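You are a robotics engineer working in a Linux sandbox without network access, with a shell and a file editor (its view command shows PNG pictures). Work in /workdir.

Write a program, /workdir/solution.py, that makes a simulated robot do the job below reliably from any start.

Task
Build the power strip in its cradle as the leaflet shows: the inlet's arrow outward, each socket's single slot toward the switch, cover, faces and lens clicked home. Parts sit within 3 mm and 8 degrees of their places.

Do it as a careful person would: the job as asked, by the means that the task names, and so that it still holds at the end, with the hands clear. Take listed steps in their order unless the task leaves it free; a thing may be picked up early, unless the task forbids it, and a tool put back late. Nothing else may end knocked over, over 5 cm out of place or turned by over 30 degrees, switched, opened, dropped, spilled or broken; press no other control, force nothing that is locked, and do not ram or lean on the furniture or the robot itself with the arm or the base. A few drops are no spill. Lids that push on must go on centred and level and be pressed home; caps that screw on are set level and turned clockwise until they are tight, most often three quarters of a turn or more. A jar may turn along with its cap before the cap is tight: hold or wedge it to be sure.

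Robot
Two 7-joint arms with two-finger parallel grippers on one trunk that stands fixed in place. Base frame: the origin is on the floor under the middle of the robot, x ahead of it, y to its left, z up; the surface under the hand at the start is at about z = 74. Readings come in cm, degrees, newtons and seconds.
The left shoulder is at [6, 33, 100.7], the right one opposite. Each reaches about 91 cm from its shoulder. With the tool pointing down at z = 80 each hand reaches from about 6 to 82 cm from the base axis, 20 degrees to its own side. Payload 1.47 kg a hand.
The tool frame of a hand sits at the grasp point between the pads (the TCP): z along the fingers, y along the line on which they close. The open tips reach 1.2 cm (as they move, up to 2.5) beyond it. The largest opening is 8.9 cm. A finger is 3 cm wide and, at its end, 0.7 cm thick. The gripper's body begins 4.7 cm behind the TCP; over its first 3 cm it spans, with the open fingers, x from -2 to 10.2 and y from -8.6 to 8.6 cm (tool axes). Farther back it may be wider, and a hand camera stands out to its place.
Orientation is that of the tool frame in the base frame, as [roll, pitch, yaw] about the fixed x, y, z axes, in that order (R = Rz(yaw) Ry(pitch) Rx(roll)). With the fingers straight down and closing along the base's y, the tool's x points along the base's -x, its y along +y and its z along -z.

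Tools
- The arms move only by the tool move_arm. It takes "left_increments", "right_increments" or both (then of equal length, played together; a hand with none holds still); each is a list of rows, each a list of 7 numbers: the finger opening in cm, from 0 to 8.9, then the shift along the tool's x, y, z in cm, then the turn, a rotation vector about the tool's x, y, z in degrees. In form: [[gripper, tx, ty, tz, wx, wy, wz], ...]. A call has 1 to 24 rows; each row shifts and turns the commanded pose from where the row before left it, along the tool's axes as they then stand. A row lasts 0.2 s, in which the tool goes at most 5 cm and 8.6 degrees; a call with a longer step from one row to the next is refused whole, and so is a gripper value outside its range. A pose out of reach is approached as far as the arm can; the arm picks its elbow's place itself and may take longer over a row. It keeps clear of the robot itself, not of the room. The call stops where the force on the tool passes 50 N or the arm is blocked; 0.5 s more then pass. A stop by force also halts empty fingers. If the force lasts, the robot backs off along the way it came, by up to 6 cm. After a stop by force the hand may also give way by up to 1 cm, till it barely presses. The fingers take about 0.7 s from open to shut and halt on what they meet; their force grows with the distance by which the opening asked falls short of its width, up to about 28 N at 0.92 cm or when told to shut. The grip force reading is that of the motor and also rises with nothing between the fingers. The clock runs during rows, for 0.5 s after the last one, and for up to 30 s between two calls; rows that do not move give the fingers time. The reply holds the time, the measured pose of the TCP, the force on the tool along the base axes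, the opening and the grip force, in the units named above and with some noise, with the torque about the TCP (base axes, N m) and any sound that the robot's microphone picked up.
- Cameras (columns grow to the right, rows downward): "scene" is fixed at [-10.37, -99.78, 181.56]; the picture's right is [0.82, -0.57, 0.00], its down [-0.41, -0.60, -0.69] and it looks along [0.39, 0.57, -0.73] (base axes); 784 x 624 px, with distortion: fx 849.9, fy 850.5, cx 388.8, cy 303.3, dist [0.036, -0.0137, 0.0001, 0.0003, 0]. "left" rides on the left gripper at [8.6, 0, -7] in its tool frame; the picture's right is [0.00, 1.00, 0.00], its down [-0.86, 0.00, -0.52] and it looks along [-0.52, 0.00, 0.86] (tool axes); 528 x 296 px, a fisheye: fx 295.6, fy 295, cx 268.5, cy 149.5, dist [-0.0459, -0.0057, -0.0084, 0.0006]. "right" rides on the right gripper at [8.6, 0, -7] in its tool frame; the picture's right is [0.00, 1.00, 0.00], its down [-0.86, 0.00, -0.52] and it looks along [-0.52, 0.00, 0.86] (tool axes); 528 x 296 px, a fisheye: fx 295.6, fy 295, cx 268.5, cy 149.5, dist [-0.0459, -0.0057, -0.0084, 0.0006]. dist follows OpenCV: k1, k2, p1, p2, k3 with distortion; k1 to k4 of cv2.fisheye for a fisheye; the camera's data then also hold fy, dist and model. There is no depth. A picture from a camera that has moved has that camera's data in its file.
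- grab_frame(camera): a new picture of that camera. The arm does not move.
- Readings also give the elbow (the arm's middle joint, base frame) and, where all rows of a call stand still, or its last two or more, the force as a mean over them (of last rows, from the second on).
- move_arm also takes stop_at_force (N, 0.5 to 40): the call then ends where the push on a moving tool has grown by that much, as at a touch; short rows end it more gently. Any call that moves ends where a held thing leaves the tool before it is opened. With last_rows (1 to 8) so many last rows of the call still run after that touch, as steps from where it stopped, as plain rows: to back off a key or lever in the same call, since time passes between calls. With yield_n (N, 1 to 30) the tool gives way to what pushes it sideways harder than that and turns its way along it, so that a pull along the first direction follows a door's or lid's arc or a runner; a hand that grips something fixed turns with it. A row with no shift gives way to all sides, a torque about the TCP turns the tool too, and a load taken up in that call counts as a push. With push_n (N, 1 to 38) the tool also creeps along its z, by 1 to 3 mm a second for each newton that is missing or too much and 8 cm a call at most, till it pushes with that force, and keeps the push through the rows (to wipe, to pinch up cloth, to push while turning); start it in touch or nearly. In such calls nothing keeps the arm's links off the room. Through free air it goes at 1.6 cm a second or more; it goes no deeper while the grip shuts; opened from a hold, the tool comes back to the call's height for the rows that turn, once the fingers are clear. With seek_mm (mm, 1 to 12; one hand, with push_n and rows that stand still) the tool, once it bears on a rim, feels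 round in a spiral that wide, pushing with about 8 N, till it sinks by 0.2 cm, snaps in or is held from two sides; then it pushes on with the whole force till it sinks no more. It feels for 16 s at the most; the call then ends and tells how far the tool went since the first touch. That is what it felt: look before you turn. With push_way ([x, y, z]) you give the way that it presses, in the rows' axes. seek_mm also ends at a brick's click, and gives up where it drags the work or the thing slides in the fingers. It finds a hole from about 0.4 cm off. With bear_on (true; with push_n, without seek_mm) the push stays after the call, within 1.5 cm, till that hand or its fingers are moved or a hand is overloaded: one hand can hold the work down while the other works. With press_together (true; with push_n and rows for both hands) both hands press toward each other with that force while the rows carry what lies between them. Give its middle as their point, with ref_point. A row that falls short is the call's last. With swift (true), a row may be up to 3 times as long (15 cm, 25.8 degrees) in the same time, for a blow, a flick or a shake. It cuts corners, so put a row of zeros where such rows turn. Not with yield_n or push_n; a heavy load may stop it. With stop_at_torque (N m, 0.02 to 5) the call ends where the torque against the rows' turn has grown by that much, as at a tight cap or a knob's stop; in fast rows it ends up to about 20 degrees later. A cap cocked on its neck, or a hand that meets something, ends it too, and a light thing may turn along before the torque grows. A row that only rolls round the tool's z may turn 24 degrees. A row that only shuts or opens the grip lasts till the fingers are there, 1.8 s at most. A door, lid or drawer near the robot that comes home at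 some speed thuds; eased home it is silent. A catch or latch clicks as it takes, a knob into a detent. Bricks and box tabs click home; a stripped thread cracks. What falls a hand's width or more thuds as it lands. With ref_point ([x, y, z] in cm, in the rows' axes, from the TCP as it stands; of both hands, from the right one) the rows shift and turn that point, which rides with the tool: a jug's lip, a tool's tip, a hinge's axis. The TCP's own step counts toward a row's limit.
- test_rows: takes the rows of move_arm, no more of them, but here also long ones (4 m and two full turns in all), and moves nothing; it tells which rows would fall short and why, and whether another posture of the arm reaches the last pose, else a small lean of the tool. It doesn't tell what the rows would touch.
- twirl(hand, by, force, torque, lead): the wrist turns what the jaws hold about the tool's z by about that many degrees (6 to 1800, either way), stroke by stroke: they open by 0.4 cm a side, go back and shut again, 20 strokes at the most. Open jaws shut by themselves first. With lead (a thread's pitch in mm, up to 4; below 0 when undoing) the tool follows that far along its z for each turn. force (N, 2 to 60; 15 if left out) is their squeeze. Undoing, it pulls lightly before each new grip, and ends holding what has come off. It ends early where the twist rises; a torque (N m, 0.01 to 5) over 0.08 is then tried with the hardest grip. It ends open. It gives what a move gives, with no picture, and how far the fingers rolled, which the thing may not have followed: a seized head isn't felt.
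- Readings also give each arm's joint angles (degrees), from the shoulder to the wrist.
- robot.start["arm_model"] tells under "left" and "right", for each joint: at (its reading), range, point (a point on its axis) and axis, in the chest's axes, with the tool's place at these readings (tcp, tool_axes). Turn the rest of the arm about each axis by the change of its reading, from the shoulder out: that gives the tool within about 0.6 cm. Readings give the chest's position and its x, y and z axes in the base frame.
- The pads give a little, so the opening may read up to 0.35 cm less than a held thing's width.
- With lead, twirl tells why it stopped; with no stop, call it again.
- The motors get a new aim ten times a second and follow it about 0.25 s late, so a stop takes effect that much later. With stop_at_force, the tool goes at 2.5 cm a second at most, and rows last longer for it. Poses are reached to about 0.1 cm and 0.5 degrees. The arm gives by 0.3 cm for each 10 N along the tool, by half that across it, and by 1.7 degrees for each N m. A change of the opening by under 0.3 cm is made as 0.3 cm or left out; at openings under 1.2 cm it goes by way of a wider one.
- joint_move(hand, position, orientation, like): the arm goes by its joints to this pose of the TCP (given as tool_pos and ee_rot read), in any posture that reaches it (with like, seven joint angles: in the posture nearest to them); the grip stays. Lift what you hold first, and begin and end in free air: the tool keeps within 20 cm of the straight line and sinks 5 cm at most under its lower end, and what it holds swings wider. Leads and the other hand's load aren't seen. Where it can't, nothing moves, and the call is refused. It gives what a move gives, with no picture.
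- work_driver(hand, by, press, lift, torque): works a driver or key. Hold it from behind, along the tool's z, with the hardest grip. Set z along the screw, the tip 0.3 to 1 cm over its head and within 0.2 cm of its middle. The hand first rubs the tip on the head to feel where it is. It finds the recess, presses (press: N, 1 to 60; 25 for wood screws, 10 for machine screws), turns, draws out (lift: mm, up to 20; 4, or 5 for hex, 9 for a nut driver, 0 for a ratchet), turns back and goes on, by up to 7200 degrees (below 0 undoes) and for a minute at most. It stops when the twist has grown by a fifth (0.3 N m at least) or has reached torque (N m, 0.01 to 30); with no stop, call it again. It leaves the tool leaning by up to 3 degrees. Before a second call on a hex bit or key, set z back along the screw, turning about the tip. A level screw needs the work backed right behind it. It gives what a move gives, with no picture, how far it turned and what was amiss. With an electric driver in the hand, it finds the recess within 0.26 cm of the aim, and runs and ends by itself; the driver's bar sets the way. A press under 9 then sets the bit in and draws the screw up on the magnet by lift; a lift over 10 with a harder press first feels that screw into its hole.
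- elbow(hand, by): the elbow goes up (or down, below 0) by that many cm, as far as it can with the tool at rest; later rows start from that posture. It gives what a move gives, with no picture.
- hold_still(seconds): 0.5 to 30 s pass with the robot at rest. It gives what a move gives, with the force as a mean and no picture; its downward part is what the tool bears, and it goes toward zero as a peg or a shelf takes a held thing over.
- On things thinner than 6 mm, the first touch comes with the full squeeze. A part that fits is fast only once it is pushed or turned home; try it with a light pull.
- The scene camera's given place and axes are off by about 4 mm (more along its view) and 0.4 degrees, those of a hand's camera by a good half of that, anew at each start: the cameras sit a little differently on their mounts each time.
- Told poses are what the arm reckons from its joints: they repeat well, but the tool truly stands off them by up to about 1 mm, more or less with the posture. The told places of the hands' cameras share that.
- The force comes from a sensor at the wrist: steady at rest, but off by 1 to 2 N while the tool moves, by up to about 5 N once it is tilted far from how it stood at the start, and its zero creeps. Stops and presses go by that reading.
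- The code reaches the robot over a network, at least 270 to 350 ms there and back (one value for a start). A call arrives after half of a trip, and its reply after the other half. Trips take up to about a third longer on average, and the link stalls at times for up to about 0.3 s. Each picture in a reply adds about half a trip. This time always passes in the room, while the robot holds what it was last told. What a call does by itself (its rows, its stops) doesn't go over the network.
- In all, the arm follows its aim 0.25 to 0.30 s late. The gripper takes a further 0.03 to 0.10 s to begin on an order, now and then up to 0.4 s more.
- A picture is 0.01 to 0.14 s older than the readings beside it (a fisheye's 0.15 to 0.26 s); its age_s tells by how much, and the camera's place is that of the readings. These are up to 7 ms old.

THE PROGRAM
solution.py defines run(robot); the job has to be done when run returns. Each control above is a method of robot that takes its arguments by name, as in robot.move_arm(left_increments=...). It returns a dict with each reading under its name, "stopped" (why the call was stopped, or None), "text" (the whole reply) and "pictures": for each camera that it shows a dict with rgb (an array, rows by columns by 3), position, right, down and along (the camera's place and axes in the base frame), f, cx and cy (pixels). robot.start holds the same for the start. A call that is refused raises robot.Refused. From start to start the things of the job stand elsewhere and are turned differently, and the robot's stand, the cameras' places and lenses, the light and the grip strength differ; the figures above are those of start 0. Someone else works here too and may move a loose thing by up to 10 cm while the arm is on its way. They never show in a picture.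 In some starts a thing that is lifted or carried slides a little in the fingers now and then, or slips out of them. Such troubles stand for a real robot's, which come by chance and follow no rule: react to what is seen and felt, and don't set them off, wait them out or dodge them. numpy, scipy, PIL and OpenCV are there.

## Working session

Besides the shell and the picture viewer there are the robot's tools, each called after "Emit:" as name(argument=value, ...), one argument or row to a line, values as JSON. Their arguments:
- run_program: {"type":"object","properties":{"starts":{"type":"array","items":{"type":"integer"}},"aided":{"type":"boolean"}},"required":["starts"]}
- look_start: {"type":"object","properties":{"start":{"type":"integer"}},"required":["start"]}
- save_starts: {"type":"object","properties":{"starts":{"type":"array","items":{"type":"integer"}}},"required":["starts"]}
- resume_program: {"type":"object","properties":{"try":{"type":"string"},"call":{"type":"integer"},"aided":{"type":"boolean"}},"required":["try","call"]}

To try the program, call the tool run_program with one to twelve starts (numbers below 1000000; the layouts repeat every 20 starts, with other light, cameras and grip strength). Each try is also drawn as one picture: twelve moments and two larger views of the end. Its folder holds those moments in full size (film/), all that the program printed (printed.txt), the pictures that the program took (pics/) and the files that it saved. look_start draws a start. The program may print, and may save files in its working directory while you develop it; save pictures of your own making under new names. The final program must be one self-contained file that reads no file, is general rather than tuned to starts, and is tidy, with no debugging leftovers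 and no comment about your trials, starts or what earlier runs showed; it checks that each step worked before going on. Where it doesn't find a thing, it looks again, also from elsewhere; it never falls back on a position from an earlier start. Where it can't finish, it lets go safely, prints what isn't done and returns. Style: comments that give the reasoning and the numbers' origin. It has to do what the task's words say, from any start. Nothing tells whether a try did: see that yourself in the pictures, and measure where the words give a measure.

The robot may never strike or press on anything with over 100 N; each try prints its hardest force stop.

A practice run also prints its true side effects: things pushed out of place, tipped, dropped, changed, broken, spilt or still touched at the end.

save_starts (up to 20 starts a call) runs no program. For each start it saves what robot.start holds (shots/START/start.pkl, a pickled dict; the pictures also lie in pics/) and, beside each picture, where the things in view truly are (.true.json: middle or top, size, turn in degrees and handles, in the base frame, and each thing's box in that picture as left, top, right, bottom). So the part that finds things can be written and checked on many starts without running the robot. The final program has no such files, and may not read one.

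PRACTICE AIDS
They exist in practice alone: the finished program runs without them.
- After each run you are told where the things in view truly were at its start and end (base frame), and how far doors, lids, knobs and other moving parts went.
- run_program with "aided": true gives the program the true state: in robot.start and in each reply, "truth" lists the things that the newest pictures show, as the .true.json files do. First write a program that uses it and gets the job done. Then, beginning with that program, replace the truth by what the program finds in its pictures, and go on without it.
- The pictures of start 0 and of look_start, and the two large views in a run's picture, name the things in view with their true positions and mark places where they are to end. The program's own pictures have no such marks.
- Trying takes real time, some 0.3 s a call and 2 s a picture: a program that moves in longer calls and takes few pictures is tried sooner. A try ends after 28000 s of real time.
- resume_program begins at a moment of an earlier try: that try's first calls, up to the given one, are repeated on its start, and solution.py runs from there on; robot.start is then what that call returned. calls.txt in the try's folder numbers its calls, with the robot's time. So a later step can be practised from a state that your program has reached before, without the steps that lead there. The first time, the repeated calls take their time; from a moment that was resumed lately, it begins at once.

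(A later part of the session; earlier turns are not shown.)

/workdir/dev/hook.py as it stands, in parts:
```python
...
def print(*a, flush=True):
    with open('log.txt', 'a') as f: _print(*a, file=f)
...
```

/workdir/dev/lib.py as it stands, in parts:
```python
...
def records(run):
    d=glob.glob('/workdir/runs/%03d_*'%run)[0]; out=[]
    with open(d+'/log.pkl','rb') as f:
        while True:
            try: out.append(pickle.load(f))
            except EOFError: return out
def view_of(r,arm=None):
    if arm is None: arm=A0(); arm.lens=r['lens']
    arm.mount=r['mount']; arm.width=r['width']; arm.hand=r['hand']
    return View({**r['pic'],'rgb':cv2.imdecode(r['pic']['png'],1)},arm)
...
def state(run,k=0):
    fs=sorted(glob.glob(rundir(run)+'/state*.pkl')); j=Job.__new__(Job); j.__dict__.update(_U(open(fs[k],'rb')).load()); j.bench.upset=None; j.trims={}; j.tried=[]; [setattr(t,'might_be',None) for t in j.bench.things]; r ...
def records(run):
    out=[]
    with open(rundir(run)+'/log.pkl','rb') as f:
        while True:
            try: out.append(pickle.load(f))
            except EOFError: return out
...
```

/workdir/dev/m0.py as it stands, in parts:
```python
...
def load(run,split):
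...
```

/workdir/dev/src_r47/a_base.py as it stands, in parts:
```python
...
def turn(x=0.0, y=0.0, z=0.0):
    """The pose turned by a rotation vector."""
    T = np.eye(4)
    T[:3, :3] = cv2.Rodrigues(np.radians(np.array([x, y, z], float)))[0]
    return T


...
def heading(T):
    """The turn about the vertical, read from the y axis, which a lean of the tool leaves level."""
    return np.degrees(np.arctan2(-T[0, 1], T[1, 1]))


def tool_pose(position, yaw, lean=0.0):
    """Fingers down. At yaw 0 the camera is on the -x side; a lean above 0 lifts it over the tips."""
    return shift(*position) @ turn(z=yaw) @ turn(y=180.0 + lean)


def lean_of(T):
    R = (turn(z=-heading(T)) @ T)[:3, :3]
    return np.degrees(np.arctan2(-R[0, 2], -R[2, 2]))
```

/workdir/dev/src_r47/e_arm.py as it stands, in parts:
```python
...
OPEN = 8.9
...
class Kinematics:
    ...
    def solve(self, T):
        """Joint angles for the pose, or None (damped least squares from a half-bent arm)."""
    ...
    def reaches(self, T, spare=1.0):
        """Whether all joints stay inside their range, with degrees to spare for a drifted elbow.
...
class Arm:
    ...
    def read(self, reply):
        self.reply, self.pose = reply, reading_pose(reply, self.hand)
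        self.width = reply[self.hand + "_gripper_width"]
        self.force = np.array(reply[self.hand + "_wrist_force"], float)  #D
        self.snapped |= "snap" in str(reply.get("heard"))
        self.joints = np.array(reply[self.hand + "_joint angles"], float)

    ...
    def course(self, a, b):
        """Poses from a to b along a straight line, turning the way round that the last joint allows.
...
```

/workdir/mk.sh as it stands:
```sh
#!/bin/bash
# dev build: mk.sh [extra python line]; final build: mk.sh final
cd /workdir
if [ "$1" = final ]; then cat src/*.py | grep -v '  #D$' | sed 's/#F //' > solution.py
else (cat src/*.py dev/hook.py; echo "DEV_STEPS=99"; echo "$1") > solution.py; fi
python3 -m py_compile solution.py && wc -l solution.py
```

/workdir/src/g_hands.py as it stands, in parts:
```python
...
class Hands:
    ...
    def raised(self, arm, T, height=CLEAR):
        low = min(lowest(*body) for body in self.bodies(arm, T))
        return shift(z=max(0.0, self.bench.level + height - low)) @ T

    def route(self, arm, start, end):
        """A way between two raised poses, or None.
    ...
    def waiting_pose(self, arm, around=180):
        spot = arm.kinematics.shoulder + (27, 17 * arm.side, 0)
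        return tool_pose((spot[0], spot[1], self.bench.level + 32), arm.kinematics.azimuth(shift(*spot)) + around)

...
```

Emit:
run_program(
  starts=[24,25,27,35,39,48],
  aided=true,
)

```text
start 24: the program ran to its end; ended at 1497 s after 563 calls; force stops 0; side effects: none; picture: runs/048_start24/film.png
truly, at the start (base frame, cm): lower shell middle [33.7, -12.0, 74.9], turned -88.0 degrees; contact rail middle [44.7, -50.5, 75.2], turned -10.0 degrees; contact rail middle [44.1, -54.3, 75.2], turned -10.0 degrees; mains inlet middle [32.0, 23.1, 75.5], turned 177.0 degrees; rocker switch middle [50.9, 23.2, 76.2], turned 38.0 degrees; sleeved resistor middle [41.9, 38.3, 74.5], turned 53.0 degrees; contact block middle [63.0, 26.0, 75.0], turned 22.0 degrees; safety shutter middle [36.9, 20.2, 74.6], turned 49.0 degrees; contact block middle [55.8, 12.1, 75.0], turned 19.0 degrees; safety shutter middle [56.7, 31.5, 74.6], turned -103.0 degrees; contact block middle [31.6, 29.9, 75.0], turned -39.0 degrees; safety shutter middle [69.7, 30.5, 74.6], turned 101.0 degrees; contact block middle [34.7, 13.1, 75.0], turned 91.0 degrees; safety shutter middle [41.7, 19.6, 74.6], turned 77.0 degrees; strip cover middle [60.3, -15.2, 75.5], turned 86.0 degrees; socket face middle [57.0, -60.4, 74.7], turned 15.0 degrees
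truly, at the end (base frame, cm): lower shell middle [46.8, -13.5, 75.7], turned -90.0 degrees; contact rail middle [44.9, -18.4, 75.9], turned 90.0 degrees; contact rail middle [48.7, -18.4, 75.9], turned 90.0 degrees; mains inlet middle [46.9, 0.8, 76.6], turned -90.0 degrees; rocker switch middle [46.9, -3.3, 77.3], turned 90.0 degrees; sleeved resistor middle [46.8, -6.6, 76.4], turned 90.0 degrees; contact block middle [46.8, -10.9, 76.1], turned 90.0 degrees; safety shutter middle [46.9, -26.5, 77.5], turned 90.0 degrees; contact block middle [46.8, -21.2, 76.1], turned -90.0 degrees; safety shutter middle [46.7, -10.9, 77.5], turned -90.0 degrees; contact block middle [46.9, -16.1, 76.1], turned -90.0 degrees; safety shutter middle [46.9, -16.1, 77.5], turned 90.0 degrees; contact block middle [46.8, -26.5, 76.1], turned 90.0 degrees; safety shutter middle [46.8, -21.3, 77.5], turned 90.0 degrees; strip cover middle [46.8, -13.5, 77.5], turned -90.0 degrees; socket face middle [57.0, -60.4, 74.7], turned 15.0 degrees
real 1763 cpu 279 steps 15 []

start 25: the program ran to its end; ended at 1012 s after 349 calls; force stops 0; side effects: none; picture: runs/048_start25/film.png
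truly, at the start (base frame, cm): lower shell middle [29.8, -7.1, 74.9], turned -92.0 degrees; contact rail middle [42.9, -41.6, 75.2], turned -12.0 degrees; contact rail middle [42.1, -45.3, 75.2], turned -12.0 degrees; mains inlet middle [55.7, 46.2, 75.5], turned 153.0 degrees; rocker switch middle [35.7, 43.0, 76.2], turned -104.0 degrees; sleeved resistor middle [46.9, 26.0, 74.5], turned -167.0 degrees; contact block middle [23.1, 4.5, 75.0], turned 110.0 degrees; safety shutter middle [35.4, 21.5, 74.6], turned 95.0 degrees; contact block middle [38.4, 26.4, 75.0], turned -4.0 degrees; safety shutter middle [41.4, 20.3, 74.6], turned -33.0 degrees; contact block middle [52.1, 28.6, 75.0], turned -11.0 degrees; safety shutter middle [28.3, 27.6, 74.6], turned 120.0 degrees; contact block middle [29.8, 33.9, 75.0], turned -109.0 degrees; safety shutter middle [47.9, 34.7, 74.6], turned 169.0 degrees; strip cover middle [56.1, -4.3, 75.5], turned 103.0 degrees; socket face middle [30.6, -54.2, 74.7], turned -179.0 degrees
truly, at the end (base frame, cm): lower shell middle [41.8, -3.4, 75.7], turned -90.0 degrees; contact rail middle [39.9, -8.4, 75.9], turned 90.0 degrees; contact rail middle [42.1, -10.8, 75.9], turned 91.0 degrees; mains inlet middle [55.7, 46.2, 75.5], turned 153.0 degrees; rocker switch middle [35.7, 43.0, 76.2], turned -104.0 degrees; sleeved resistor middle [46.9, 26.0, 74.5], turned -167.0 degrees; contact block middle [23.1, 4.5, 75.0], turned 110.0 degrees; safety shutter middle [35.4, 21.5, 74.6], turned 95.0 degrees; contact block middle [38.4, 26.4, 75.0], turned -4.0 degrees; safety shutter middle [41.4, 20.3, 74.6], turned -33.0 degrees; contact block middle [52.1, 28.6, 75.0], turned -11.0 degrees; safety shutter middle [28.3,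 27.6, 74.6], turned 120.0 degrees; contact block middle [29.8, 33.9, 75.0], turned -109.0 degrees; safety shutter middle [47.9, 34.7, 74.6], turned 169.0 degrees; strip cover middle [56.1, -4.3, 75.5], turned 103.0 degrees; socket face middle [30.6, -54.2, 74.7], turned -179.0 degrees
real 1225 cpu 280 steps 2 []

start 27: the program ran to its end; ended at 1308 s after 532 calls; force stops 0; side effects: none; picture: runs/048_start27/film.png
truly, at the start (base frame, cm): lower shell middle [30.6, -9.9, 74.9], turned -89.0 degrees; contact rail middle [44.2, -43.2, 75.2], turned 1.0 degrees; contact rail middle [44.3, -47.0, 75.2], turned 1.0 degrees; mains inlet middle [28.9, 9.8, 75.5], turned 64.0 degrees; rocker switch middle [26.4, 39.5, 76.2], turned -175.0 degrees; sleeved resistor middle [55.9, 25.4, 74.5], turned 159.0 degrees; contact block middle [40.3, 43.0, 75.0], turned 160.0 degrees; safety shutter middle [38.7, 35.9, 74.6], turned -118.0 degrees; contact block middle [56.1, 38.7, 75.0], turned -140.0 degrees; safety shutter middle [69.9, 24.2, 74.6], turned -28.0 degrees; contact block middle [50.1, 22.5, 75.0], turned -78.0 degrees; safety shutter middle [52.9, 10.5, 74.6], turned 163.0 degrees; contact block middle [62.3, 13.5, 75.0], turned -169.0 degrees; safety shutter middle [53.3, 17.6, 74.6], turned 125.0 degrees; strip cover middle [50.8, -11.0, 75.5], turned 94.0 degrees; socket face middle [35.4, -55.2, 74.7], turned -8.0 degrees
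truly, at the end (base frame, cm): lower shell middle [41.8, -3.5, 75.7], turned -90.0 degrees; contact rail middle [43.7, -8.5, 75.9], turned 90.0 degrees; contact rail middle [39.9, -8.4, 75.9], turned -90.0 degrees; mains inlet middle [41.9, 10.8, 76.6], turned -90.0 degrees; rocker switch middle [41.9, 6.7, 77.3], turned 90.0 degrees; sleeved resistor middle [41.8, 3.3, 76.4], turned 90.0 degrees; contact block middle [41.8, -0.9, 76.1], turned -90.0 degrees; safety shutter middle [41.8, -16.5, 77.5], turned -90.0 degrees; contact block middle [41.8, -11.3, 76.1], turned -90.0 degrees; safety shutter middle [41.7, -11.3, 77.5], turned -90.0 degrees; contact block middle [41.8, -6.0, 76.1], turned -90.0 degrees; safety shutter middle [41.7, -6.0, 77.5], turned 90.0 degrees; contact block middle [41.8, -16.5, 76.1], turned -90.0 degrees; safety shutter middle [41.7, -0.9, 77.5], turned 90.0 degrees; strip cover middle [41.8, -3.5, 77.5], turned -90.0 degrees; socket face middle [35.4, -55.2, 74.7], turned -8.0 degrees
real 1566 cpu 246 steps 15 []

start 35: the program ran to its end; ended at 1304 s after 499 calls; force stops 0; side effects: none; picture: runs/048_start35/film.png
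truly, at the start (base frame, cm): lower shell middle [27.8, -3.8, 74.9], turned 70.0 degrees; contact rail middle [40.2, -41.8, 75.2], turned 1.0 degrees; contact rail middle [40.3, -45.6, 75.2], turned 1.0 degrees; mains inlet middle [31.6, 19.6, 75.5], turned 53.0 degrees; rocker switch middle [42.4, 35.2, 76.2], turned -101.0 degrees; sleeved resistor middle [50.6, 20.4, 74.5], turned -154.0 degrees; contact block middle [26.5, 36.4, 75.0], turned -72.0 degrees; safety shutter middle [48.1, 7.6, 74.6], turned 15.0 degrees; contact block middle [54.9, 34.3, 75.0], turned -148.0 degrees; safety shutter middle [55.6, 22.9, 74.6], turned 155.0 degrees; contact block middle [34.8, 33.1, 75.0], turned 166.0 degrees; safety shutter middle [67.5, 25.6, 74.6], turned -153.0 degrees; contact block middle [42.9, 23.8, 75.0], turned -146.0 degrees; safety shutter middle [32.9, 37.1, 74.6], turned 84.0 degrees; strip cover middle [57.6, -1.6, 75.5], turned -105.0 degrees; socket face middle [41.4, -52.5, 74.7], turned -96.0 degrees
truly, at the end (base frame, cm): lower shell middle [41.8, -3.5, 75.7], turned -90.0 degrees; contact rail middle [40.0, -8.4, 75.9], turned -90.0 degrees; contact rail middle [43.8, -8.5, 75.9], turned -90.0 degrees; mains inlet middle [41.8, 10.8, 76.6], turned -90.0 degrees; rocker switch middle [41.9, 6.7, 77.3], turned -90.0 degrees; sleeved resistor middle [41.8, 3.3, 76.4], turned -90.0 degrees; contact block middle [41.9, -0.9, 76.1], turned -90.0 degrees; safety shutter middle [41.9, -0.9, 77.5], turned 90.0 degrees; contact block middle [41.8, -11.3, 76.1], turned -90.0 degrees; safety shutter middle [41.9, -16.5, 77.5], turned 90.0 degrees; contact block middle [41.9, -6.1, 76.1], turned 90.0 degrees; safety shutter middle [41.9, -6.1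, 77.5], turned -90.0 degrees; contact block middle [41.9, -16.5, 76.1], turned -90.0 degrees; safety shutter middle [41.9, -11.2, 77.5], turned 90.0 degrees; strip cover middle [41.8, -3.5, 77.5], turned -90.0 degrees; socket face middle [41.4, -52.5, 74.7], turned -96.0 degrees
real 1616 cpu 273 steps 15 []

start 39: the program ran to its end; ended at 1252 s after 505 calls; force stops 1, the hardest at 50 N; side effects: none; picture: runs/048_start39/film.png
truly, at the start (base frame, cm): lower shell middle [37.2, -20.2, 74.9], turned 100.0 degrees; contact rail middle [55.7, -53.4, 75.2], turned -6.0 degrees; contact rail middle [55.3, -57.1, 75.2], turned -6.0 degrees; mains inlet middle [43.3, 9.2, 75.5], turned 154.0 degrees; rocker switch middle [42.7, 22.0, 76.2], turned 127.0 degrees; sleeved resistor middle [67.5, 6.8, 74.5], turned 148.0 degrees; contact block middle [84.0, 17.0, 75.0], turned -178.0 degrees; safety shutter middle [40.1, -0.7, 74.6], turned 135.0 degrees; contact block middle [39.9, 37.4, 75.0], turned -27.0 degrees; safety shutter middle [72.8, -5.5, 74.6], turned 3.0 degrees; contact block middle [71.5, 1.5, 75.0], turned 175.0 degrees; safety shutter middle [54.9, 27.6, 74.6], turned 129.0 degrees; contact block middle [63.2, 18.2, 75.0], turned -96.0 degrees; safety shutter middle [73.5, 15.2, 74.6], turned -140.0 degrees; strip cover middle [62.8, -12.9, 75.5], turned -91.0 degrees; socket face middle [56.5, -36.6, 74.7], turned 1.0 degrees
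truly, at the end (base frame, cm): lower shell middle [51.8, -13.4, 75.7], turned -90.0 degrees; contact rail middle [49.9, -18.4, 75.9], turned 90.0 degrees; contact rail middle [53.8, -18.4, 75.9], turned 90.0 degrees; mains inlet middle [51.8, 0.8, 76.6], turned -90.0 degrees; rocker switch middle [51.9, -3.2, 77.3], turned -90.0 degrees; sleeved resistor middle [51.9, -6.7, 76.4], turned 90.0 degrees; contact block middle [51.9, -26.4, 76.1], turned 90.0 degrees; safety shutter middle [51.9, -26.5, 77.5], turned -90.0 degrees; contact block middle [51.9, -16.1, 76.1], turned -90.0 degrees; safety shutter middle [51.9, -10.8, 77.5], turned -90.0 degrees; contact block middle [51.9, -10.8, 76.1], turned -90.0 degrees; safety shutter middle [51.9, -21.3, 77.5], turned 90.0 degrees; contact block middle [51.9, -21.3, 76.1], turned -90.0 degrees; safety shutter middle [51.9, -16.1, 77.5], turned -90.0 degrees; strip cover middle [51.8, -13.4, 77.5], turned -90.0 degrees; socket face middle [56.5, -36.6, 74.7], turned 1.0 degrees
real 1534 cpu 240 steps 15 []

start 48: the program ran to its end; ended at 624 s after 162 calls; force stops 0; side effects: none; picture: runs/048_start48/film.png
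truly, at the start (base frame, cm): lower shell middle [29.0, -9.6, 74.9], turned -92.0 degrees; contact rail middle [35.2, -46.6, 75.2], turned -1.0 degrees; contact rail middle [35.2, -50.4, 75.2], turned -1.0 degrees; mains inlet middle [65.5, 9.1, 75.5], turned -160.0 degrees; rocker switch middle [35.3, -10.3, 76.2], turned 77.0 degrees; sleeved resistor middle [25.3, 9.4, 74.5], turned -120.0 degrees; contact block middle [53.4, 41.6, 75.0], turned -7.0 degrees; safety shutter middle [50.6, 16.9, 74.6], turned -174.0 degrees; contact block middle [65.6, 26.3, 75.0], turned 0.0 degrees; safety shutter middle [57.7, 17.1, 74.6], turned 96.0 degrees; contact block middle [56.6, 29.7, 75.0], turned -125.0 degrees; safety shutter middle [36.0, 27.9, 74.6], turned 31.0 degrees; contact block middle [71.1, 15.1, 75.0], turned -38.0 degrees; safety shutter middle [52.3, 7.7, 74.6], turned 39.0 degrees; strip cover middle [54.0, -11.9, 75.5], turned -93.0 degrees; socket face middle [33.4, -34.2, 74.7], turned -133.0 degrees
truly, at the end (base frame, cm): lower shell middle [34.1, -10.0, 76.6], turned -94.0 degrees; contact rail middle [35.2, -46.6, 75.2], turned -1.0 degrees; contact rail middle [35.2, -50.4, 75.2], turned -1.0 degrees; mains inlet middle [65.5, 9.1, 75.5], turned -160.0 degrees; rocker switch middle [37.0, -10.9, 76.5], turned 81.0 degrees; sleeved resistor middle [25.3, 9.4, 74.5], turned -120.0 degrees; contact block middle [53.4, 41.6, 75.0], turned -7.0 degrees; safety shutter middle [50.6, 16.9, 74.6], turned -174.0 degrees; contact block middle [65.6, 26.3, 75.0], turned 0.0 degrees; safety shutter middle [57.7, 17.1, 74.6], turned 96.0 degrees; contact block middle [56.6, 29.7, 75.0], turned -125.0 degrees; safety shutter middle [36.0, 27.9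, 74.6], turned 31.0 degrees; contact block middle [71.1, 15.1, 75.0], turned -38.0 degrees; safety shutter middle [52.3, 7.7, 74.6], turned 39.0 degrees; strip cover middle [54.0, -11.9, 75.5], turned -93.0 degrees; socket face middle [33.4, -34.2, 74.7], turned -133.0 degrees
real 4867 cpu 4210 steps 0 []
```

```bash
cd /workdir; ./mk.sh final; cmp solution.py final_v4.py; for s in 24 25 27 35 39 48; do echo == $s $(tail -1 runs/048_start$s/printed.txt | cut -c1-60); grep "DROP\|TROUBLE\|Stopped\|no longer" runs/048_start$s/log.txt | cut -c1-70 | head -22 | tr '\n' ';'; echo; done
```

```text
2335 solution.py
== 24 real 1763 cpu 279 steps 15 []
[72] DROPPED shell 2 [ 46.87 -13.44  80.86];[72] TROUBLE the shell slipped out of the fingers over its seat;[75] TROUBLE the shell is not home ;[120] DROPPED rail 1 [ 44.89 -18.35  80.88];[120] TROUBLE the rail slipped out of the fingers over its seat;[123] TROUBLE the rail is not home ;[395] TROUBLE the contact block is not between the fingers ;[518] DROPPED cover 3 [ 46.8  -13.47  81.06];[518] TROUBLE the cover slipped out of the fingers over its seat;[521] TROUBLE the cover is not home ;
== 25 real 1225 cpu 280 steps 2 []
[83] DROPPED shell 3 [41.81 -3.36 80.8 ];[83] TROUBLE the shell slipped out of the fingers over its seat;[86] TROUBLE the shell is not home ;[148] DROPPED rail 0 [43.84 -8.4  81.06];[148] TROUBLE the rail slipped out of the fingers over its seat;[151] TROUBLE the rail is not home ;[184] TROUBLE the toppled rail slipped out of the fingers ;[210] TROUBLE no hand can get at the toppled rail ;[237] TROUBLE no hand can get at the toppled rail ;[266] TROUBLE no hand can get at the toppled rail ;[293] TROUBLE no hand can get at the toppled rail ;[319] TROUBLE no hand can get at the toppled rail ;[346] TROUBLE no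 hand can get at the toppled rail ;Stopped: no hand can get at the toppled rail;
== 27 real 1566 cpu 246 steps 15 []
[84] DROPPED shell 3 [41.9  -3.34 81.03];[84] TROUBLE the shell slipped out of the fingers over its seat;[87] TROUBLE the shell is not home ;[152] DROPPED rail 2 [43.67 -8.31 81.24];[152] TROUBLE the rail slipped out of the fingers over its seat;[155] TROUBLE the rail is not home ;[236] TROUBLE the resistor is not between the fingers ;[266] TROUBLE the contact block slipped out of the fingers ;[330] TROUBLE the contact block slipped out of the fingers ;[485] DROPPED cover 3 [41.83 -3.34 81.13];[485] TROUBLE the cover slipped out of the fingers over its seat;[488] TROUBLE the cover is not home ;
== 35 real 1616 cpu 273 steps 15 []
[82] DROPPED shell 2 [41.87 -3.6  81.  ];[82] TROUBLE the shell slipped out of the fingers over its seat;[85] TROUBLE the shell is not home ;[131] DROPPED rail 0 [39.96 -8.49 81.  ];[131] TROUBLE the rail slipped out of the fingers over its seat;[134] TROUBLE the rail is not home ;[174] TROUBLE no hand can get at the rail ;[453] DROPPED cover 1 [41.83 -3.43 81.11];[453] TROUBLE the cover slipped out of the fingers over its seat;[456] TROUBLE the cover is not home ;
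== 39 real 1534 cpu 240 steps 15 []
[73] DROPPED shell 0 [ 51.82 -13.48  80.98];[73] TROUBLE the shell slipped out of the fingers over its seat;[76] TROUBLE the shell is not home ;[122] DROPPED rail 4 [ 49.8  -18.39  80.96];[122] TROUBLE the rail slipped out of the fingers over its seat;[125] TROUBLE the rail is not home ;[304] TROUBLE the contact block is not between the fingers ;[461] DROPPED cover 4 [ 51.78 -13.45  80.95];[461] TROUBLE the cover slipped out of the fingers over its seat;[464] TROUBLE the cover is not home ;
== 48 real 4867 cpu 4210 steps 0 []
[83] DROPPED shell 1 [41.76 -8.32 80.98];[83] TROUBLE the shell slipped out of the fingers over its seat;[86] TROUBLE the shell is not home ;[147] TROUBLE the fingers met something beside the shell ;[148] TROUBLE no shell was found ;[149] TROUBLE no shell was found ;[150] TROUBLE no shell was found ;[151] TROUBLE no shell was found ;[152] TROUBLE no shell was found ;[153] TROUBLE no shell was found ;Stopped: no shell was found;[154] TROUBLE there is no free way for the left hand ;[155] TROUBLE there is no free way for the left hand ;[156] TROUBLE there is no free way for the left hand ;[157] TROUBLE there is no free way for the left hand ;[158] TROUBLE there is no free way for the left hand ;[159] TROUBLE there is no free way for the left hand ;[160] TROUBLE there is no free way for the left hand ;[161] TROUBLE there is no free way for the left hand ;Stopped: there is no free way for the left hand;
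```

```bash
cd /workdir; awk '/^\[86\] TROUBLE/{f=1} f' runs/048_start48/log.txt | grep -v "elbow\|Trying" | awk '!/^    \./ || /\.14[0-9]|\.15[0-1]/' | cut -c1-230 | head -30; echo; awk '/^\[151\] TROUBLE/{f=1} f' runs/048_start25/log.txt | grep -v "elbow\|Trying" | awk '!/^    \./ || /\.17[7-9]|\.18[0-4]/' | cut -c1-230 | head -20; ls runs/048_start48 | grep "v1[3-4]"| tr '\n' ' '; ls runs/048_start25 | grep "v1[78]\|v210"| tr '\n' ' '; sed -n 110,204p src/e_arm.py
```

```text
[86] TROUBLE the shell is not home 
[113] stray (array([ 34.6 , -10.26,  77.97]), np.float64(55.37570289691554), np.float64(876.198594694171), [np.float64(0.46511986023104573)])
[140] stray (array([34.01, -9.93, 76.6 ]), np.float64(46.307654463442795), np.float64(2637.921280685766), [np.float64(0.6405009339578392)])
[140] PLAN shell shove left [34.01 -9.93 76.6 ] yaw -94.48 lean -0.0 0.0 8.9 [ 35.59 -16.56  77.37]
    .141 r 24  [ 32.87 -46.75 105.22] off [ 0.01 -0.1   0.04 -0.01 -0.33  0.05] F [-0.1 -0.5  0.2] w 8.88 J [-13. 134.   1.]  
    .142 r 2  [ 33.03 -50.1  106.08] off [ 0.02 -0.09  0.06  0.25 -0.16  0.1 ] F [-0.2 -0.6  0.3] w 8.88 J [-14. 130.   8.]  
    .143 l 20  [34.1   8.1  90.63] off [-0.18  0.01  0.01  0.18  0.09 -0.26] F [0.  0.2 0.5] w 8.88 J [ 63. 170. 147.]  
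[145] close shell [33.94 -9.83 76.6 ] -94.57 0.77
    .146 l 1  [34.03  8.16 90.6 ] off [-0.07  0.06 -0.03  0.09  0.3  -0.36] F [0.3 0.1 0.5] w 0.0 J [ 48. 168. 174.]  
    .147 l 24 {'stop_at_force': 6.0} [34.19  8.28 87.19] off [-0.04  0.09  3.58  0.09  0.2  -0.27] F [0.  0.4 0.5] w 0.0 J [ 65. 170. 172.]  
[147] TROUBLE the fingers met something beside the shell 
[148] TROUBLE no shell was found 
[149] TROUBLE no shell was found 
[150] TROUBLE no shell was found 
[151] TROUBLE no shell was found 
[152] TROUBLE no shell was found 
[153] TROUBLE no shell was found 
[154] Traceback (most recent call last):
  File "solution.py", line 2373, in run
    action()
    ~~~~~~^^
  File "solution.py", line 2361, in build
    self.attempt(self.next_step)
    ~~~~~~~~~~~~^^^^^^^^^^^^^^^^
  File "solution.py", line 2346, in attempt
    raise Trouble(trouble) from None
<run_path>.Trouble: no shell was found

Stopped: no shell was found
[154] TROUBLE there is no free way for the left hand 

[151] TROUBLE the rail is not home 
[176] stray (array([ 42.79, -10.67,  76.05]), np.float64(78.30350095067273), np.float64(811.9635315704098), [np.float64(0.7597440169753965)])
[176] PLAN toppled rail set down right [ 42.79 -10.67  76.05] yaw 91.74 lean -0.0 1.7 3.5 [32.    0.   74.02]
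    .177 r 24  [ 42.15 -13.44  90.26] off [-0.06 -0.06 -0.12 -0.01 -0.23 -0.21] F [ 0.   0.4 -0.4] w 3.48 J [-12. 136.  60.]  
    .178 r 9  [ 42.97 -16.71  88.44] off [ 0.   -0.07 -0.08  0.13 -0.3  -0.23] F [-0.1  0.2  0. ] w 3.48 J [-10. 138. 114.]  
[179] close toppled rail [ 42.74 -10.6   76.05] 91.82 0.76
    .180 r 21 {'stop_at_force': 6.0} [ 42.94 -16.47  78.48] off [ 0.01  0.1  -0.09  0.14 -0.3  -0.12] F [ 0.   0.3 -0.6] w 3.48 J [-16. 142. 111.]  
[181] bottom [ 0.  0. -0.] -0.14 0.69
    .182 r 3 {'stop_at_force': 3.0} [ 42.95 -16.52  78.47] off [ 0.03  0.05  0.3   0.13 -0.3   0.02] F [0.1 0.1 0.2] w 3.48 J [-16. 143. 110.] stopped in row 3 (right hand): F 
    .183 r 1  [ 42.96 -16.51  78.52] off [ 0.04  0.06  0.05  0.13 -0.3   0.02] F [ 0.  -0.5  1.2] w 1.68 J [-16. 142. 110.]  
[183] held 1.68 [ 0.06  0.04 -0.05 -0.3   0.13  0.01]
    .184 r 24  [ 42.93 -16.52  78.86] off [ 0.01  0.05 -0.41  0.13 -0.3   0.02] F [-0.1  0.1 -0.3] w 0.0 J [-16. 143. 111.] stopped in row 13 (right hand): the held thing left the tool; the commanded pose is now the measured one 
[184] TROUBLE the toppled rail slipped out of the fingers 
[210] stray (array([ 42.08, -10.76,  75.91]), np.float64(94.24178647246659), np.float64(769.7743637127804), [np.float64(0.7643069435977204)])
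[210] TROUBLE no hand can get at the toppled rail 
[237] stray (array([ 42.07, -10.77,  76.03]), np.float64(99.19308916142423), np.float64(728.8346692580787), [np.float64(0.7330124823318647)])
[237] TROUBLE no hand can get at the toppled rail 
[263] stray (array([ 42.11, -10.75,  75.93]), np.float64(87.2787299652276), np.float64(764.6042138619822), [np.float64(0.7429671218301087)])
[263] PLAN toppled rail set down right [ 42.11 -10.75  75.93] yaw 90.77 lean -0.0 1.7 2.6 [32.    0.   74.02]
[266] close toppled rail [ 42.07 -10.8   75.93] 90.86 0.79
v140_found.jpg v140_stray.jpg v145_close.jpg v145_note.jpg v148_trouble.jpg v149_trouble.jpg v176_found.jpg v176_stray.jpg v179_close.jpg v179_note.jpg v181_bottom.jpg v185_trouble.jpg v188_note.jpg v210_found.jpg v210_stray.jpg         self.read(robot.start)
        self.aim, self.opening = self.pose, min(self.width, OPEN)
        self.mount = inv(self.pose) @ told_pose(robot.start["pictures"][hand])

    def read(self, reply):
        self.reply, self.pose = reply, reading_pose(reply, self.hand)
        self.width = reply[self.hand + "_gripper_width"]
        self.force = np.array(reply[self.hand + "_wrist_force"], float)  #D
        self.snapped |= "snap" in str(reply.get("heard"))
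        self.joints = np.array(reply[self.hand + "_joint angles"], float)

    def look(self):
        return View(self.robot.grab_frame(camera=self.hand)["pictures"][self.hand], self)

    def play(self, poses, **options):
        """Send the tool through the poses, one row each. Gives the reason if it was stopped."""
        steps = [untwist(inv(a) @ b) for a, b in zip([self.aim] + poses, poses)]
        for first in range(0, len(steps), 24):
            rows = [[float(v) for v in (self.opening, *step)] for step in steps[first:first + 24]]
            self.read(self.robot.move_arm(**{self.hand + "_increments": rows}, **options))
            self.aim = poses[first + len(rows) - 1]
            dbg_move(self, rows, options)  #D
            off = untwist(inv(self.pose) @ self.aim)
            stopped = self.reply["stopped"] or (norm(off[:3]) > 1.2 or norm(off[3:]) > 3) and "the arm fell short"
            if stopped:
                break
        # Rows count from the commanded pose, which is not told. The arm leaves steps under 0.08 cm and
        # 0.5 degrees for later, so that much of the difference from the reading is still owed.
        if stopped and "stop_at_force" in options:
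            self.aim = shift(z=self.pose[2, 3] - self.aim[2, 3]) @ self.aim
        elif stopped:
            self.aim = self.pose
        elif norm(steps[-1][:3]) > 0.1:
            self.aim = self.pose @ turn(*np.clip(off[3:], -0.4, 0.4))
        if self.load and (self.width < self.held_width - 0.25 or "left the tool" in str(stopped)):
            (thing, held), self.load, self.aim = self.load, None, self.pose
            raise Slip(thing.kind, (self.pose @ held)[:3, 3])
        return stopped

    def go(self, poses, **options):
        """The same where nothing should be in the way."""
        stopped = self.play(poses, **options)
        if stopped:
            raise Trouble(f"the {self.hand} hand was stopped: {stopped}")

    def rise(self, by):
        self.go(between(self.aim, shift(z=by) @ self.aim, 2.5))

    def grip(self, opening):
        self.opening = float(np.clip(opening, 0.0, OPEN))
        self.play([self.aim])

    def sink(self, T, force, beyond=0.0, step=0.5):
        """Line up over T and go down to it, or beyond it, till the push has grown by force.

        Gives how far above T the tool is then.
        """
        over = shift(z=self.aim[2, 3] - T[2, 3] - 0.15) @ T
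        self.play(between(self.aim, over) + between(over, shift(z=-beyond) @ T, step), stop_at_force=force)
        return self.pose[2, 3] - T[2, 3]

    def swing(self, T):
        """To the pose by the joints, which also puts the elbow back on top. For an empty hand, high up."""
        angles = Rotation.from_matrix(T[:3, :3]).as_euler("xyz", degrees=True)
        self.read(self.robot.joint_move(hand=self.hand, position=T[:3, 3].tolist(), orientation=angles.tolist(),
                                        like=self.kinematics.solve(T).tolist()))
        dbg("swing", self.hand, self.joints, self.reply["stopped"])  #D
        self.aim = self.pose

    def lift_elbow(self):
        """The elbow drifts sideways as the hand turns; on top it is clear of the table and the other arm."""
        if abs(self.joints[2]) > 35:
            self.read(self.robot.elbow(hand=self.hand, by=40.0))
            dbg("elbow", self.joints, (self.pose - self.aim)[:3, 3], self.reply["stopped"])  #D

    @property
    def wound_up(self):
        """With the upper arm upright or the wrist straight, two joints may have turned far against each other."""
        return abs(self.joints[2]) > 80 or self.joints[5] < 0

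    def course(self, a, b):
        """Poses from a to b along a straight line, turning the way round that the last joint allows.

        That joint is at its stop where the camera faces the shoulder, so the hand's heading is counted
        from there, 0 to 360, and changes evenly.
        """
        azimuth = self.kinematics.azimuth
        round_a, round_b = ((heading(T) - azimuth(T)) % 360 for T in (a, b))
        path = []
        for t in np.linspace(0, 1, int(norm((b - a)[:3, 3]) / 4.5 + abs(round_b - round_a) / 30) + 2)[1:]:
            T = shift(*(a + (b - a) * t)[:3, 3])
            lean = lean_of(a) + (lean_of(b) - lean_of(a)) * t
            T = b if t == 1 else tool_pose(T[:3, 3], azimuth(T) + round_a + (round_b - round_a) * t, lean)
            path += between(path[-1] if path else a, T)
        return path
```

```bash
cd /workdir; python3 - <<'E'
import cv2,numpy as np
f=['runs/048_start48/v140_found.jpg','runs/048_start48/v145_close.jpg','runs/048_start25/v176_found.jpg','runs/048_start25/v210_found.jpg']
I=[cv2.resize(cv2.imread(x),(792,444)) for x in f]
cv2.imwrite('/tmp/a.png',np.vstack([np.hstack(I[:2]),np.hstack(I[2:])]))
E
cat > /tmp/c5.py <<'E'
exec(open('/workdir/dev/lib.py').read())
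j=state((48,48),-1); a=j.arms[1]; k=a.kinematics
print(k.shoulder,k.limits.tolist())
for z in (83.6,87.2,90.6,96):
    T=tool_pose((34.1,8.2,z),-94.5)@turn(x=46)
    T2=tool_pose((34.1,8.2,z),-94.5)@turn(x=-46)
    print(z,T[:3,2],k.solve(T),k.reaches(T),'|',T2[:3,2],k.solve(T2),k.reaches(T2))
E
python3 /tmp/c5.py; grep "elbow" runs/048_start48/log.txt | tail -2
```

```text
[  6.03  32.99 100.71] [[-175.0, 175.0], [-116.0, 118.0], [-175.0, 175.0], [-3.0, 181.0], [-175.0, 175.0], [-95.0, 178.0], [-175.0, 175.0]]
83.6 [-0.72  0.06 -0.69] [ 29.84  25.93   0.   109.2   17.95  88.07 107.59] True | [ 0.72 -0.06 -0.69] [  51.67  -10.79    0.    160.73  -98.13   32.19 -133.57] True
87.2 [-0.72  0.06 -0.69] [ 29.63  22.45   0.   107.91  17.82  92.66 108.91] True | [ 0.72 -0.06 -0.69] [  51.47  -19.09    0.    162.22  -87.36   31.77 -146.44] False
90.6 [-0.72  0.06 -0.69] [ 29.43  19.62   0.   106.05  17.81  97.17 110.2 ] True | [ 0.72 -0.06 -0.69] [  52.05  -26.23    0.    162.83  -76.79   33.05 -158.43] False
96 [-0.72  0.06 -0.69] [ 29.1   16.15   0.   101.78  18.04 104.62 112.35] True | [ 0.72 -0.06 -0.69] [  54.13  -35.21    0.    161.42  -62.48   38.17 -174.27] False
[137] elbow [-14.5 -32.  -12.9 130.2  -6.9  81.2   7.5] [-0.01 -0.06 -0.03] None
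[144] elbow [  6.2 -39.1  47.8 167.8 -35.8  10.5 174. ] [-0.01 -0.04  0.01] None
```

View /tmp/a.png

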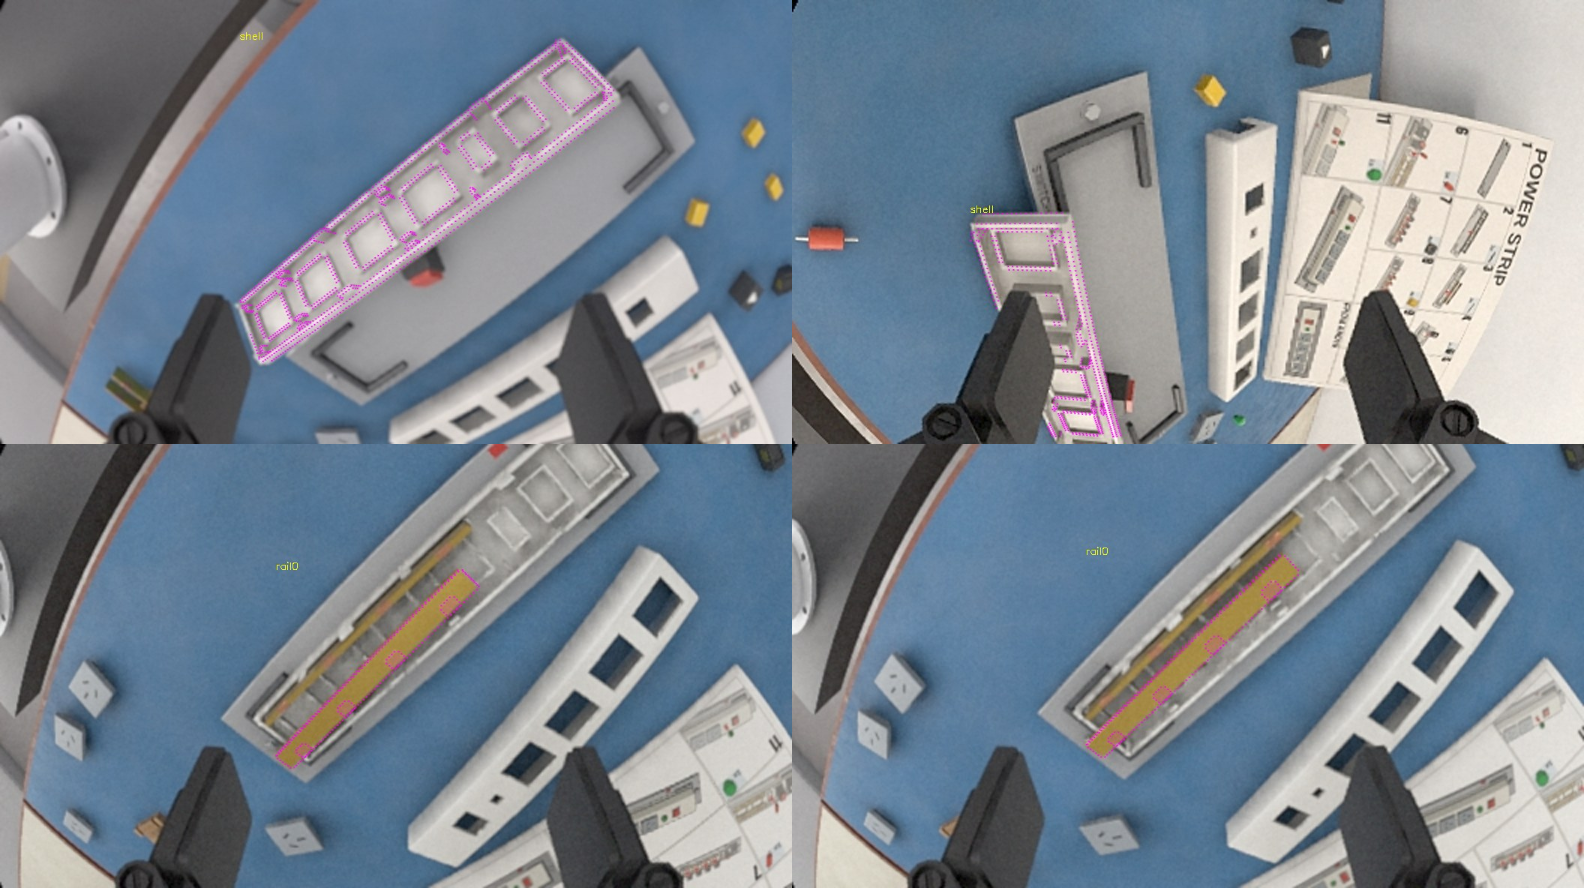

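```bash
cd /workdir; cat > /tmp/c6.py <<'E'
exec(open('/workdir/dev/lib.py').read())
import os
if not os.path.exists('/tmp/c6.pkl'):
    D={}
    for s,c in ((48,140),(25,210),(25,237),(25,176)):
        R=records((48,s)); F=[r for r in R if r['tag']=='found' and r['call']==c]; S=[r for r in R if r['tag']=='stray' and r['call']==c]
        D[s,c]=({'things':S[0]['things']},{'things':F[0]['things']})
        if s==48: D['tool']=view_of([r for r in R if r['tag']=='trouble'][-1]).tool
    pickle.dump(D,open('/tmp/c6.pkl','wb'))
D=pickle.load(open('/tmp/c6.pkl','rb'))
j=state((48,48),-1); a=j.arms[1]; k=a.kinematics; a.aim=a.pose=D['tool']; a.opening=OPEN
S=j.raised(a,a.aim); print(a.aim[:3,3],S[:3,3],k.solve(S),k.reaches(S,.3),heading(S),lean_of(S))
t0=time.time(); p=j.route(a,S,j.waiting_pose(a)); print(p and len(p),time.time()-t0)
for T in a.course(S,j.waiting_pose(a))[:10]: print(T[:3,3],k.solve(T),k.reaches(T,.3))
E
python3 /tmp/c6.py; for s in 24 27 35 39; do grep -A12 "TROUBLE the rail is not home" <(grep -v '^    \.\|elbow\|Trying\|gone\|swing' runs/048_start$s/log.txt) | grep "stray\|PLAN\|TROUBLE no" | head -3 | sed 's/np.float64//g' | cut -c1-110; done
```

```text
[34.2   8.27 87.18] [34.2   8.27 87.18] [  51.54  -18.86    0.    162.03  -86.81   32.16 -147.18] True -94.99812226383288 1.1782825297801625
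None 0.8933558464050293
[34.19  8.73 87.39] [  46.69  -20.72    0.    162.05  -72.27   26.15 -165.34] True
[34.18  9.2  87.6 ] [ 44.3  -21.82   0.   161.95 -52.48  24.51 173.36] False
[34.16  9.66 87.81] [ 43.56 -21.87   0.   160.3  -32.93  27.35 153.66] True
[34.15 10.12 88.02] [ 42.58 -20.63   0.   156.84 -18.02  33.12 138.41] True
[34.14 10.59 88.23] [ 40.78 -18.15   0.   152.13  -7.93  40.45 127.31] True
[34.12 11.05 88.44] [ 38.45 -14.62   0.   146.79  -1.29  48.36 119.19] True
[34.04 13.83 89.69] [ 34.87 -19.71   0.   148.95  -1.23  51.11 110.72] True
[33.97 16.61 90.95] [ 30.9  -24.53   0.   150.58  -1.14  54.14 102.21] True
[33.89 19.39 92.2 ] [ 26.54 -28.91   0.   151.67  -1.02  57.29  93.69] True
[33.81 22.18 93.46] [ 21.77 -32.75   0.   152.21  -0.9   60.47  85.14] True
[140] stray (array([ 41.13, -19.7 ,  74.1 ]), (87.80379214939107), (738.9408864441328), [(0.732094862867314)])
[140] PLAN toppled rail shove right [ 41.13 -19.7   74.21] yaw -90.64 lean -0.0 0.0 8.9 [ 39.2  -13.18  74.01]
[170] stray (array([ 40.77, -13.71,  74.16]), (92.33169924944248), (780.3132489059459), [(0.7716178187618941)]
[181] stray (array([ 36.84, -15.36,  75.18]), (9.611473301526198), (463.4465830181409), [(0.5579539013375152)]
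[181] PLAN rail insert right [ 36.84 -15.37  74.98] yaw 90.6 lean -0.0 0.4 1.3 [43.69 -8.39 75.18]
[159] stray (array([37.87, -8.38, 75.62]), (0.486126307061692), (626.3352556822088), [(0.6597176223309009)])
[159] PLAN rail insert right [ 40.13 -41.89  75.28] yaw -179.25 lean -0.0 0.4 2.2 [39.92 -8.46 75.08]
[145] stray (array([ 49.92, -35.56,  76.07]), (6.802288251177226), (983.2957283618155), [(0.8172432580785529)]
[145] PLAN rail insert right [ 49.92 -35.56  76.07] yaw -89.56 lean -0.0 0.4 2.2 [ 49.92 -18.44  75.1 ]
```

```bash
cd /workdir; ls runs/047_start39 | grep "v16\|v17" | tr '\n' ' '; grep '^    \.1\(6[5-9]\|7[0-2]\)' runs/047_start39/log.txt | cut -c1-170; python3 - <<'E'
import cv2,numpy as np,glob
f=[glob.glob('runs/047_start39/v1[67]*_%s.jpg'%t)[0] for t in ('found','bottom','setdown')]+sorted(glob.glob('runs/047_start39/v17*_close.jpg'))[:1]
I=[cv2.resize(cv2.imread(x),(792,444)) for x in f]
cv2.imwrite('/tmp/a.png',np.vstack([np.hstack(I[:2]),np.hstack(I[2:])]))
E
grep -B8 "held 1\.[67]" runs/04[457]_start*/log.txt | grep "held 1\.[67]\|close toppled rail" | cut -c6-17,26-100 | head -40
```

```text
v161_found.jpg v161_stray.jpg v164_close.jpg v164_note.jpg v166_bottom.jpg v172_setdown.jpg v177_close.jpg v177_note.jpg v179_trouble.jpg     .165 r 21 {'stop_at_force': 6.0} [ 54.03 -13.63  78.67] off [-0.07  0.02  0.01 -0.31  0.27  0.03] F [ 0.4 -0.1  0. ] w 3.48 J [ -5. 117. 122.]  
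    .167 r 4 {'stop_at_force': 3.0} [ 54.09 -13.62  78.18] off [-0.01 -0.04 -0.08 -0.31  0.27  0.09] F [ 0.1 -0.3 -0.1] w 3.48 J [ -5. 117. 121.]  
    .168 r 1  [ 54.07 -13.62  78.2 ] off [-0.03 -0.04 -0.06 -0.31  0.27  0.59] F [-0.4 -0.4 -0.2] w 1.73 J [ -5. 117. 121.]  
    .169 r 3  [ 54.11 -13.52  83.55] off [ 0.01  0.06 -0.06 -0.23  0.15  0.09] F [ 0.2 -0.2 -2.5] w 1.73 J [ -5. 115. 122.]  
    .170 r 11  [37.14  9.8  83.59] off [-0.05 -0.03 -0.03 -0.1   0.22 -0.08] F [ 0.4 -0.1 -2.4] w 1.73 J [  8. 112. 158.]  
    .171 r 19 {'stop_at_force': 6.0} [37.15  9.72 77.4 ] off [-0.04 -0.11  2.5  -0.1   0.22  0.02] F [ 0.3 -0.3 -2.2] w 1.73 J [  6. 114. 159.] stopped in row 16 (right h
047_start22/[158] close toppled rail [ 58.1  -22.43  74.26] 94.27 0.83
047_start22/[163] held 1.67 [-0.02  0.02 -0.13 -0.1  -0.2   0.32]
047_start24/[148] close toppled rail [ 43.81 -22.25  76.02] -133.34 0.73
047_start24/[153] held 1.73 [-0.08 -0.02 -0.38 -0.3   0.04 -0.27]
047_start25/[175] close toppled rail [ 48.23 -10.41  74.19] 92.95 0.89
047_start25/[180] held 1.68 [-0.01  0.07 -0.11  0.1  -0.    0.23]
047_start25/[219] close toppled rail [32.19 -7.9  74.19] -89.62 0.84
047_start25/[224] held 1.68 [ 0.06  0.   -0.12 -0.1  -0.2   0.44]
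047_start27/[210] close toppled rail [ 37.59 -12.34  76.14] -116.24 0.77
047_start27/[214] held 1.72 [ 0.03 -0.02 -0.31 -0.11 -0.14  0.2 ]
047_start27/[223] close toppled rail [59.97  3.92 74.32] -71.39 0.81
047_start27/[228] held 1.72 [ 0.03 -0.08 -0.09  0.1  -0.1   0.1 ]
047_start30/[158] close toppled rail [ 49.89 -14.42  76.09] -153.0 0.84
047_start30/[162] held 1.71 [ 0.03  0.02 -0.35 -0.2   0.11 -0.08]
047_start31/[178] close toppled rail [ 52.42 -12.82  75.92] -85.75 0.78
047_start31/[182] held 1.68 [-0.05 -0.05 -0.08  0.41 -0.12  0.31]
047_start31/[191] close toppled rail [39.98  0.15 74.22] -85.66 0.85
047_start31/[196] held 1.68 [-0.01  0.01 -0.17  0.2  -0.3   0.11]
047_start35/[237] close toppled rail [ 45.2  -12.58  76.11] 117.73 0.79
047_start35/[241] held 1.73 [-0.07  0.01 -0.2  -0.04  0.19 -0.02]
047_start39/[164] close toppled rail [ 52.89 -19.53  76.06] 78.37 0.81
047_start39/[168] held 1.73 [-0.04 -0.02 -0.46  0.2  -0.36  0.59]
047_start51/[195] close toppled rail [ 51.68 -11.01  76.19] 97.47 0.75
047_start51/[200] held 1.68 [ 0.07 -0.02 -0.03 -0.    0.25 -0.17]
```

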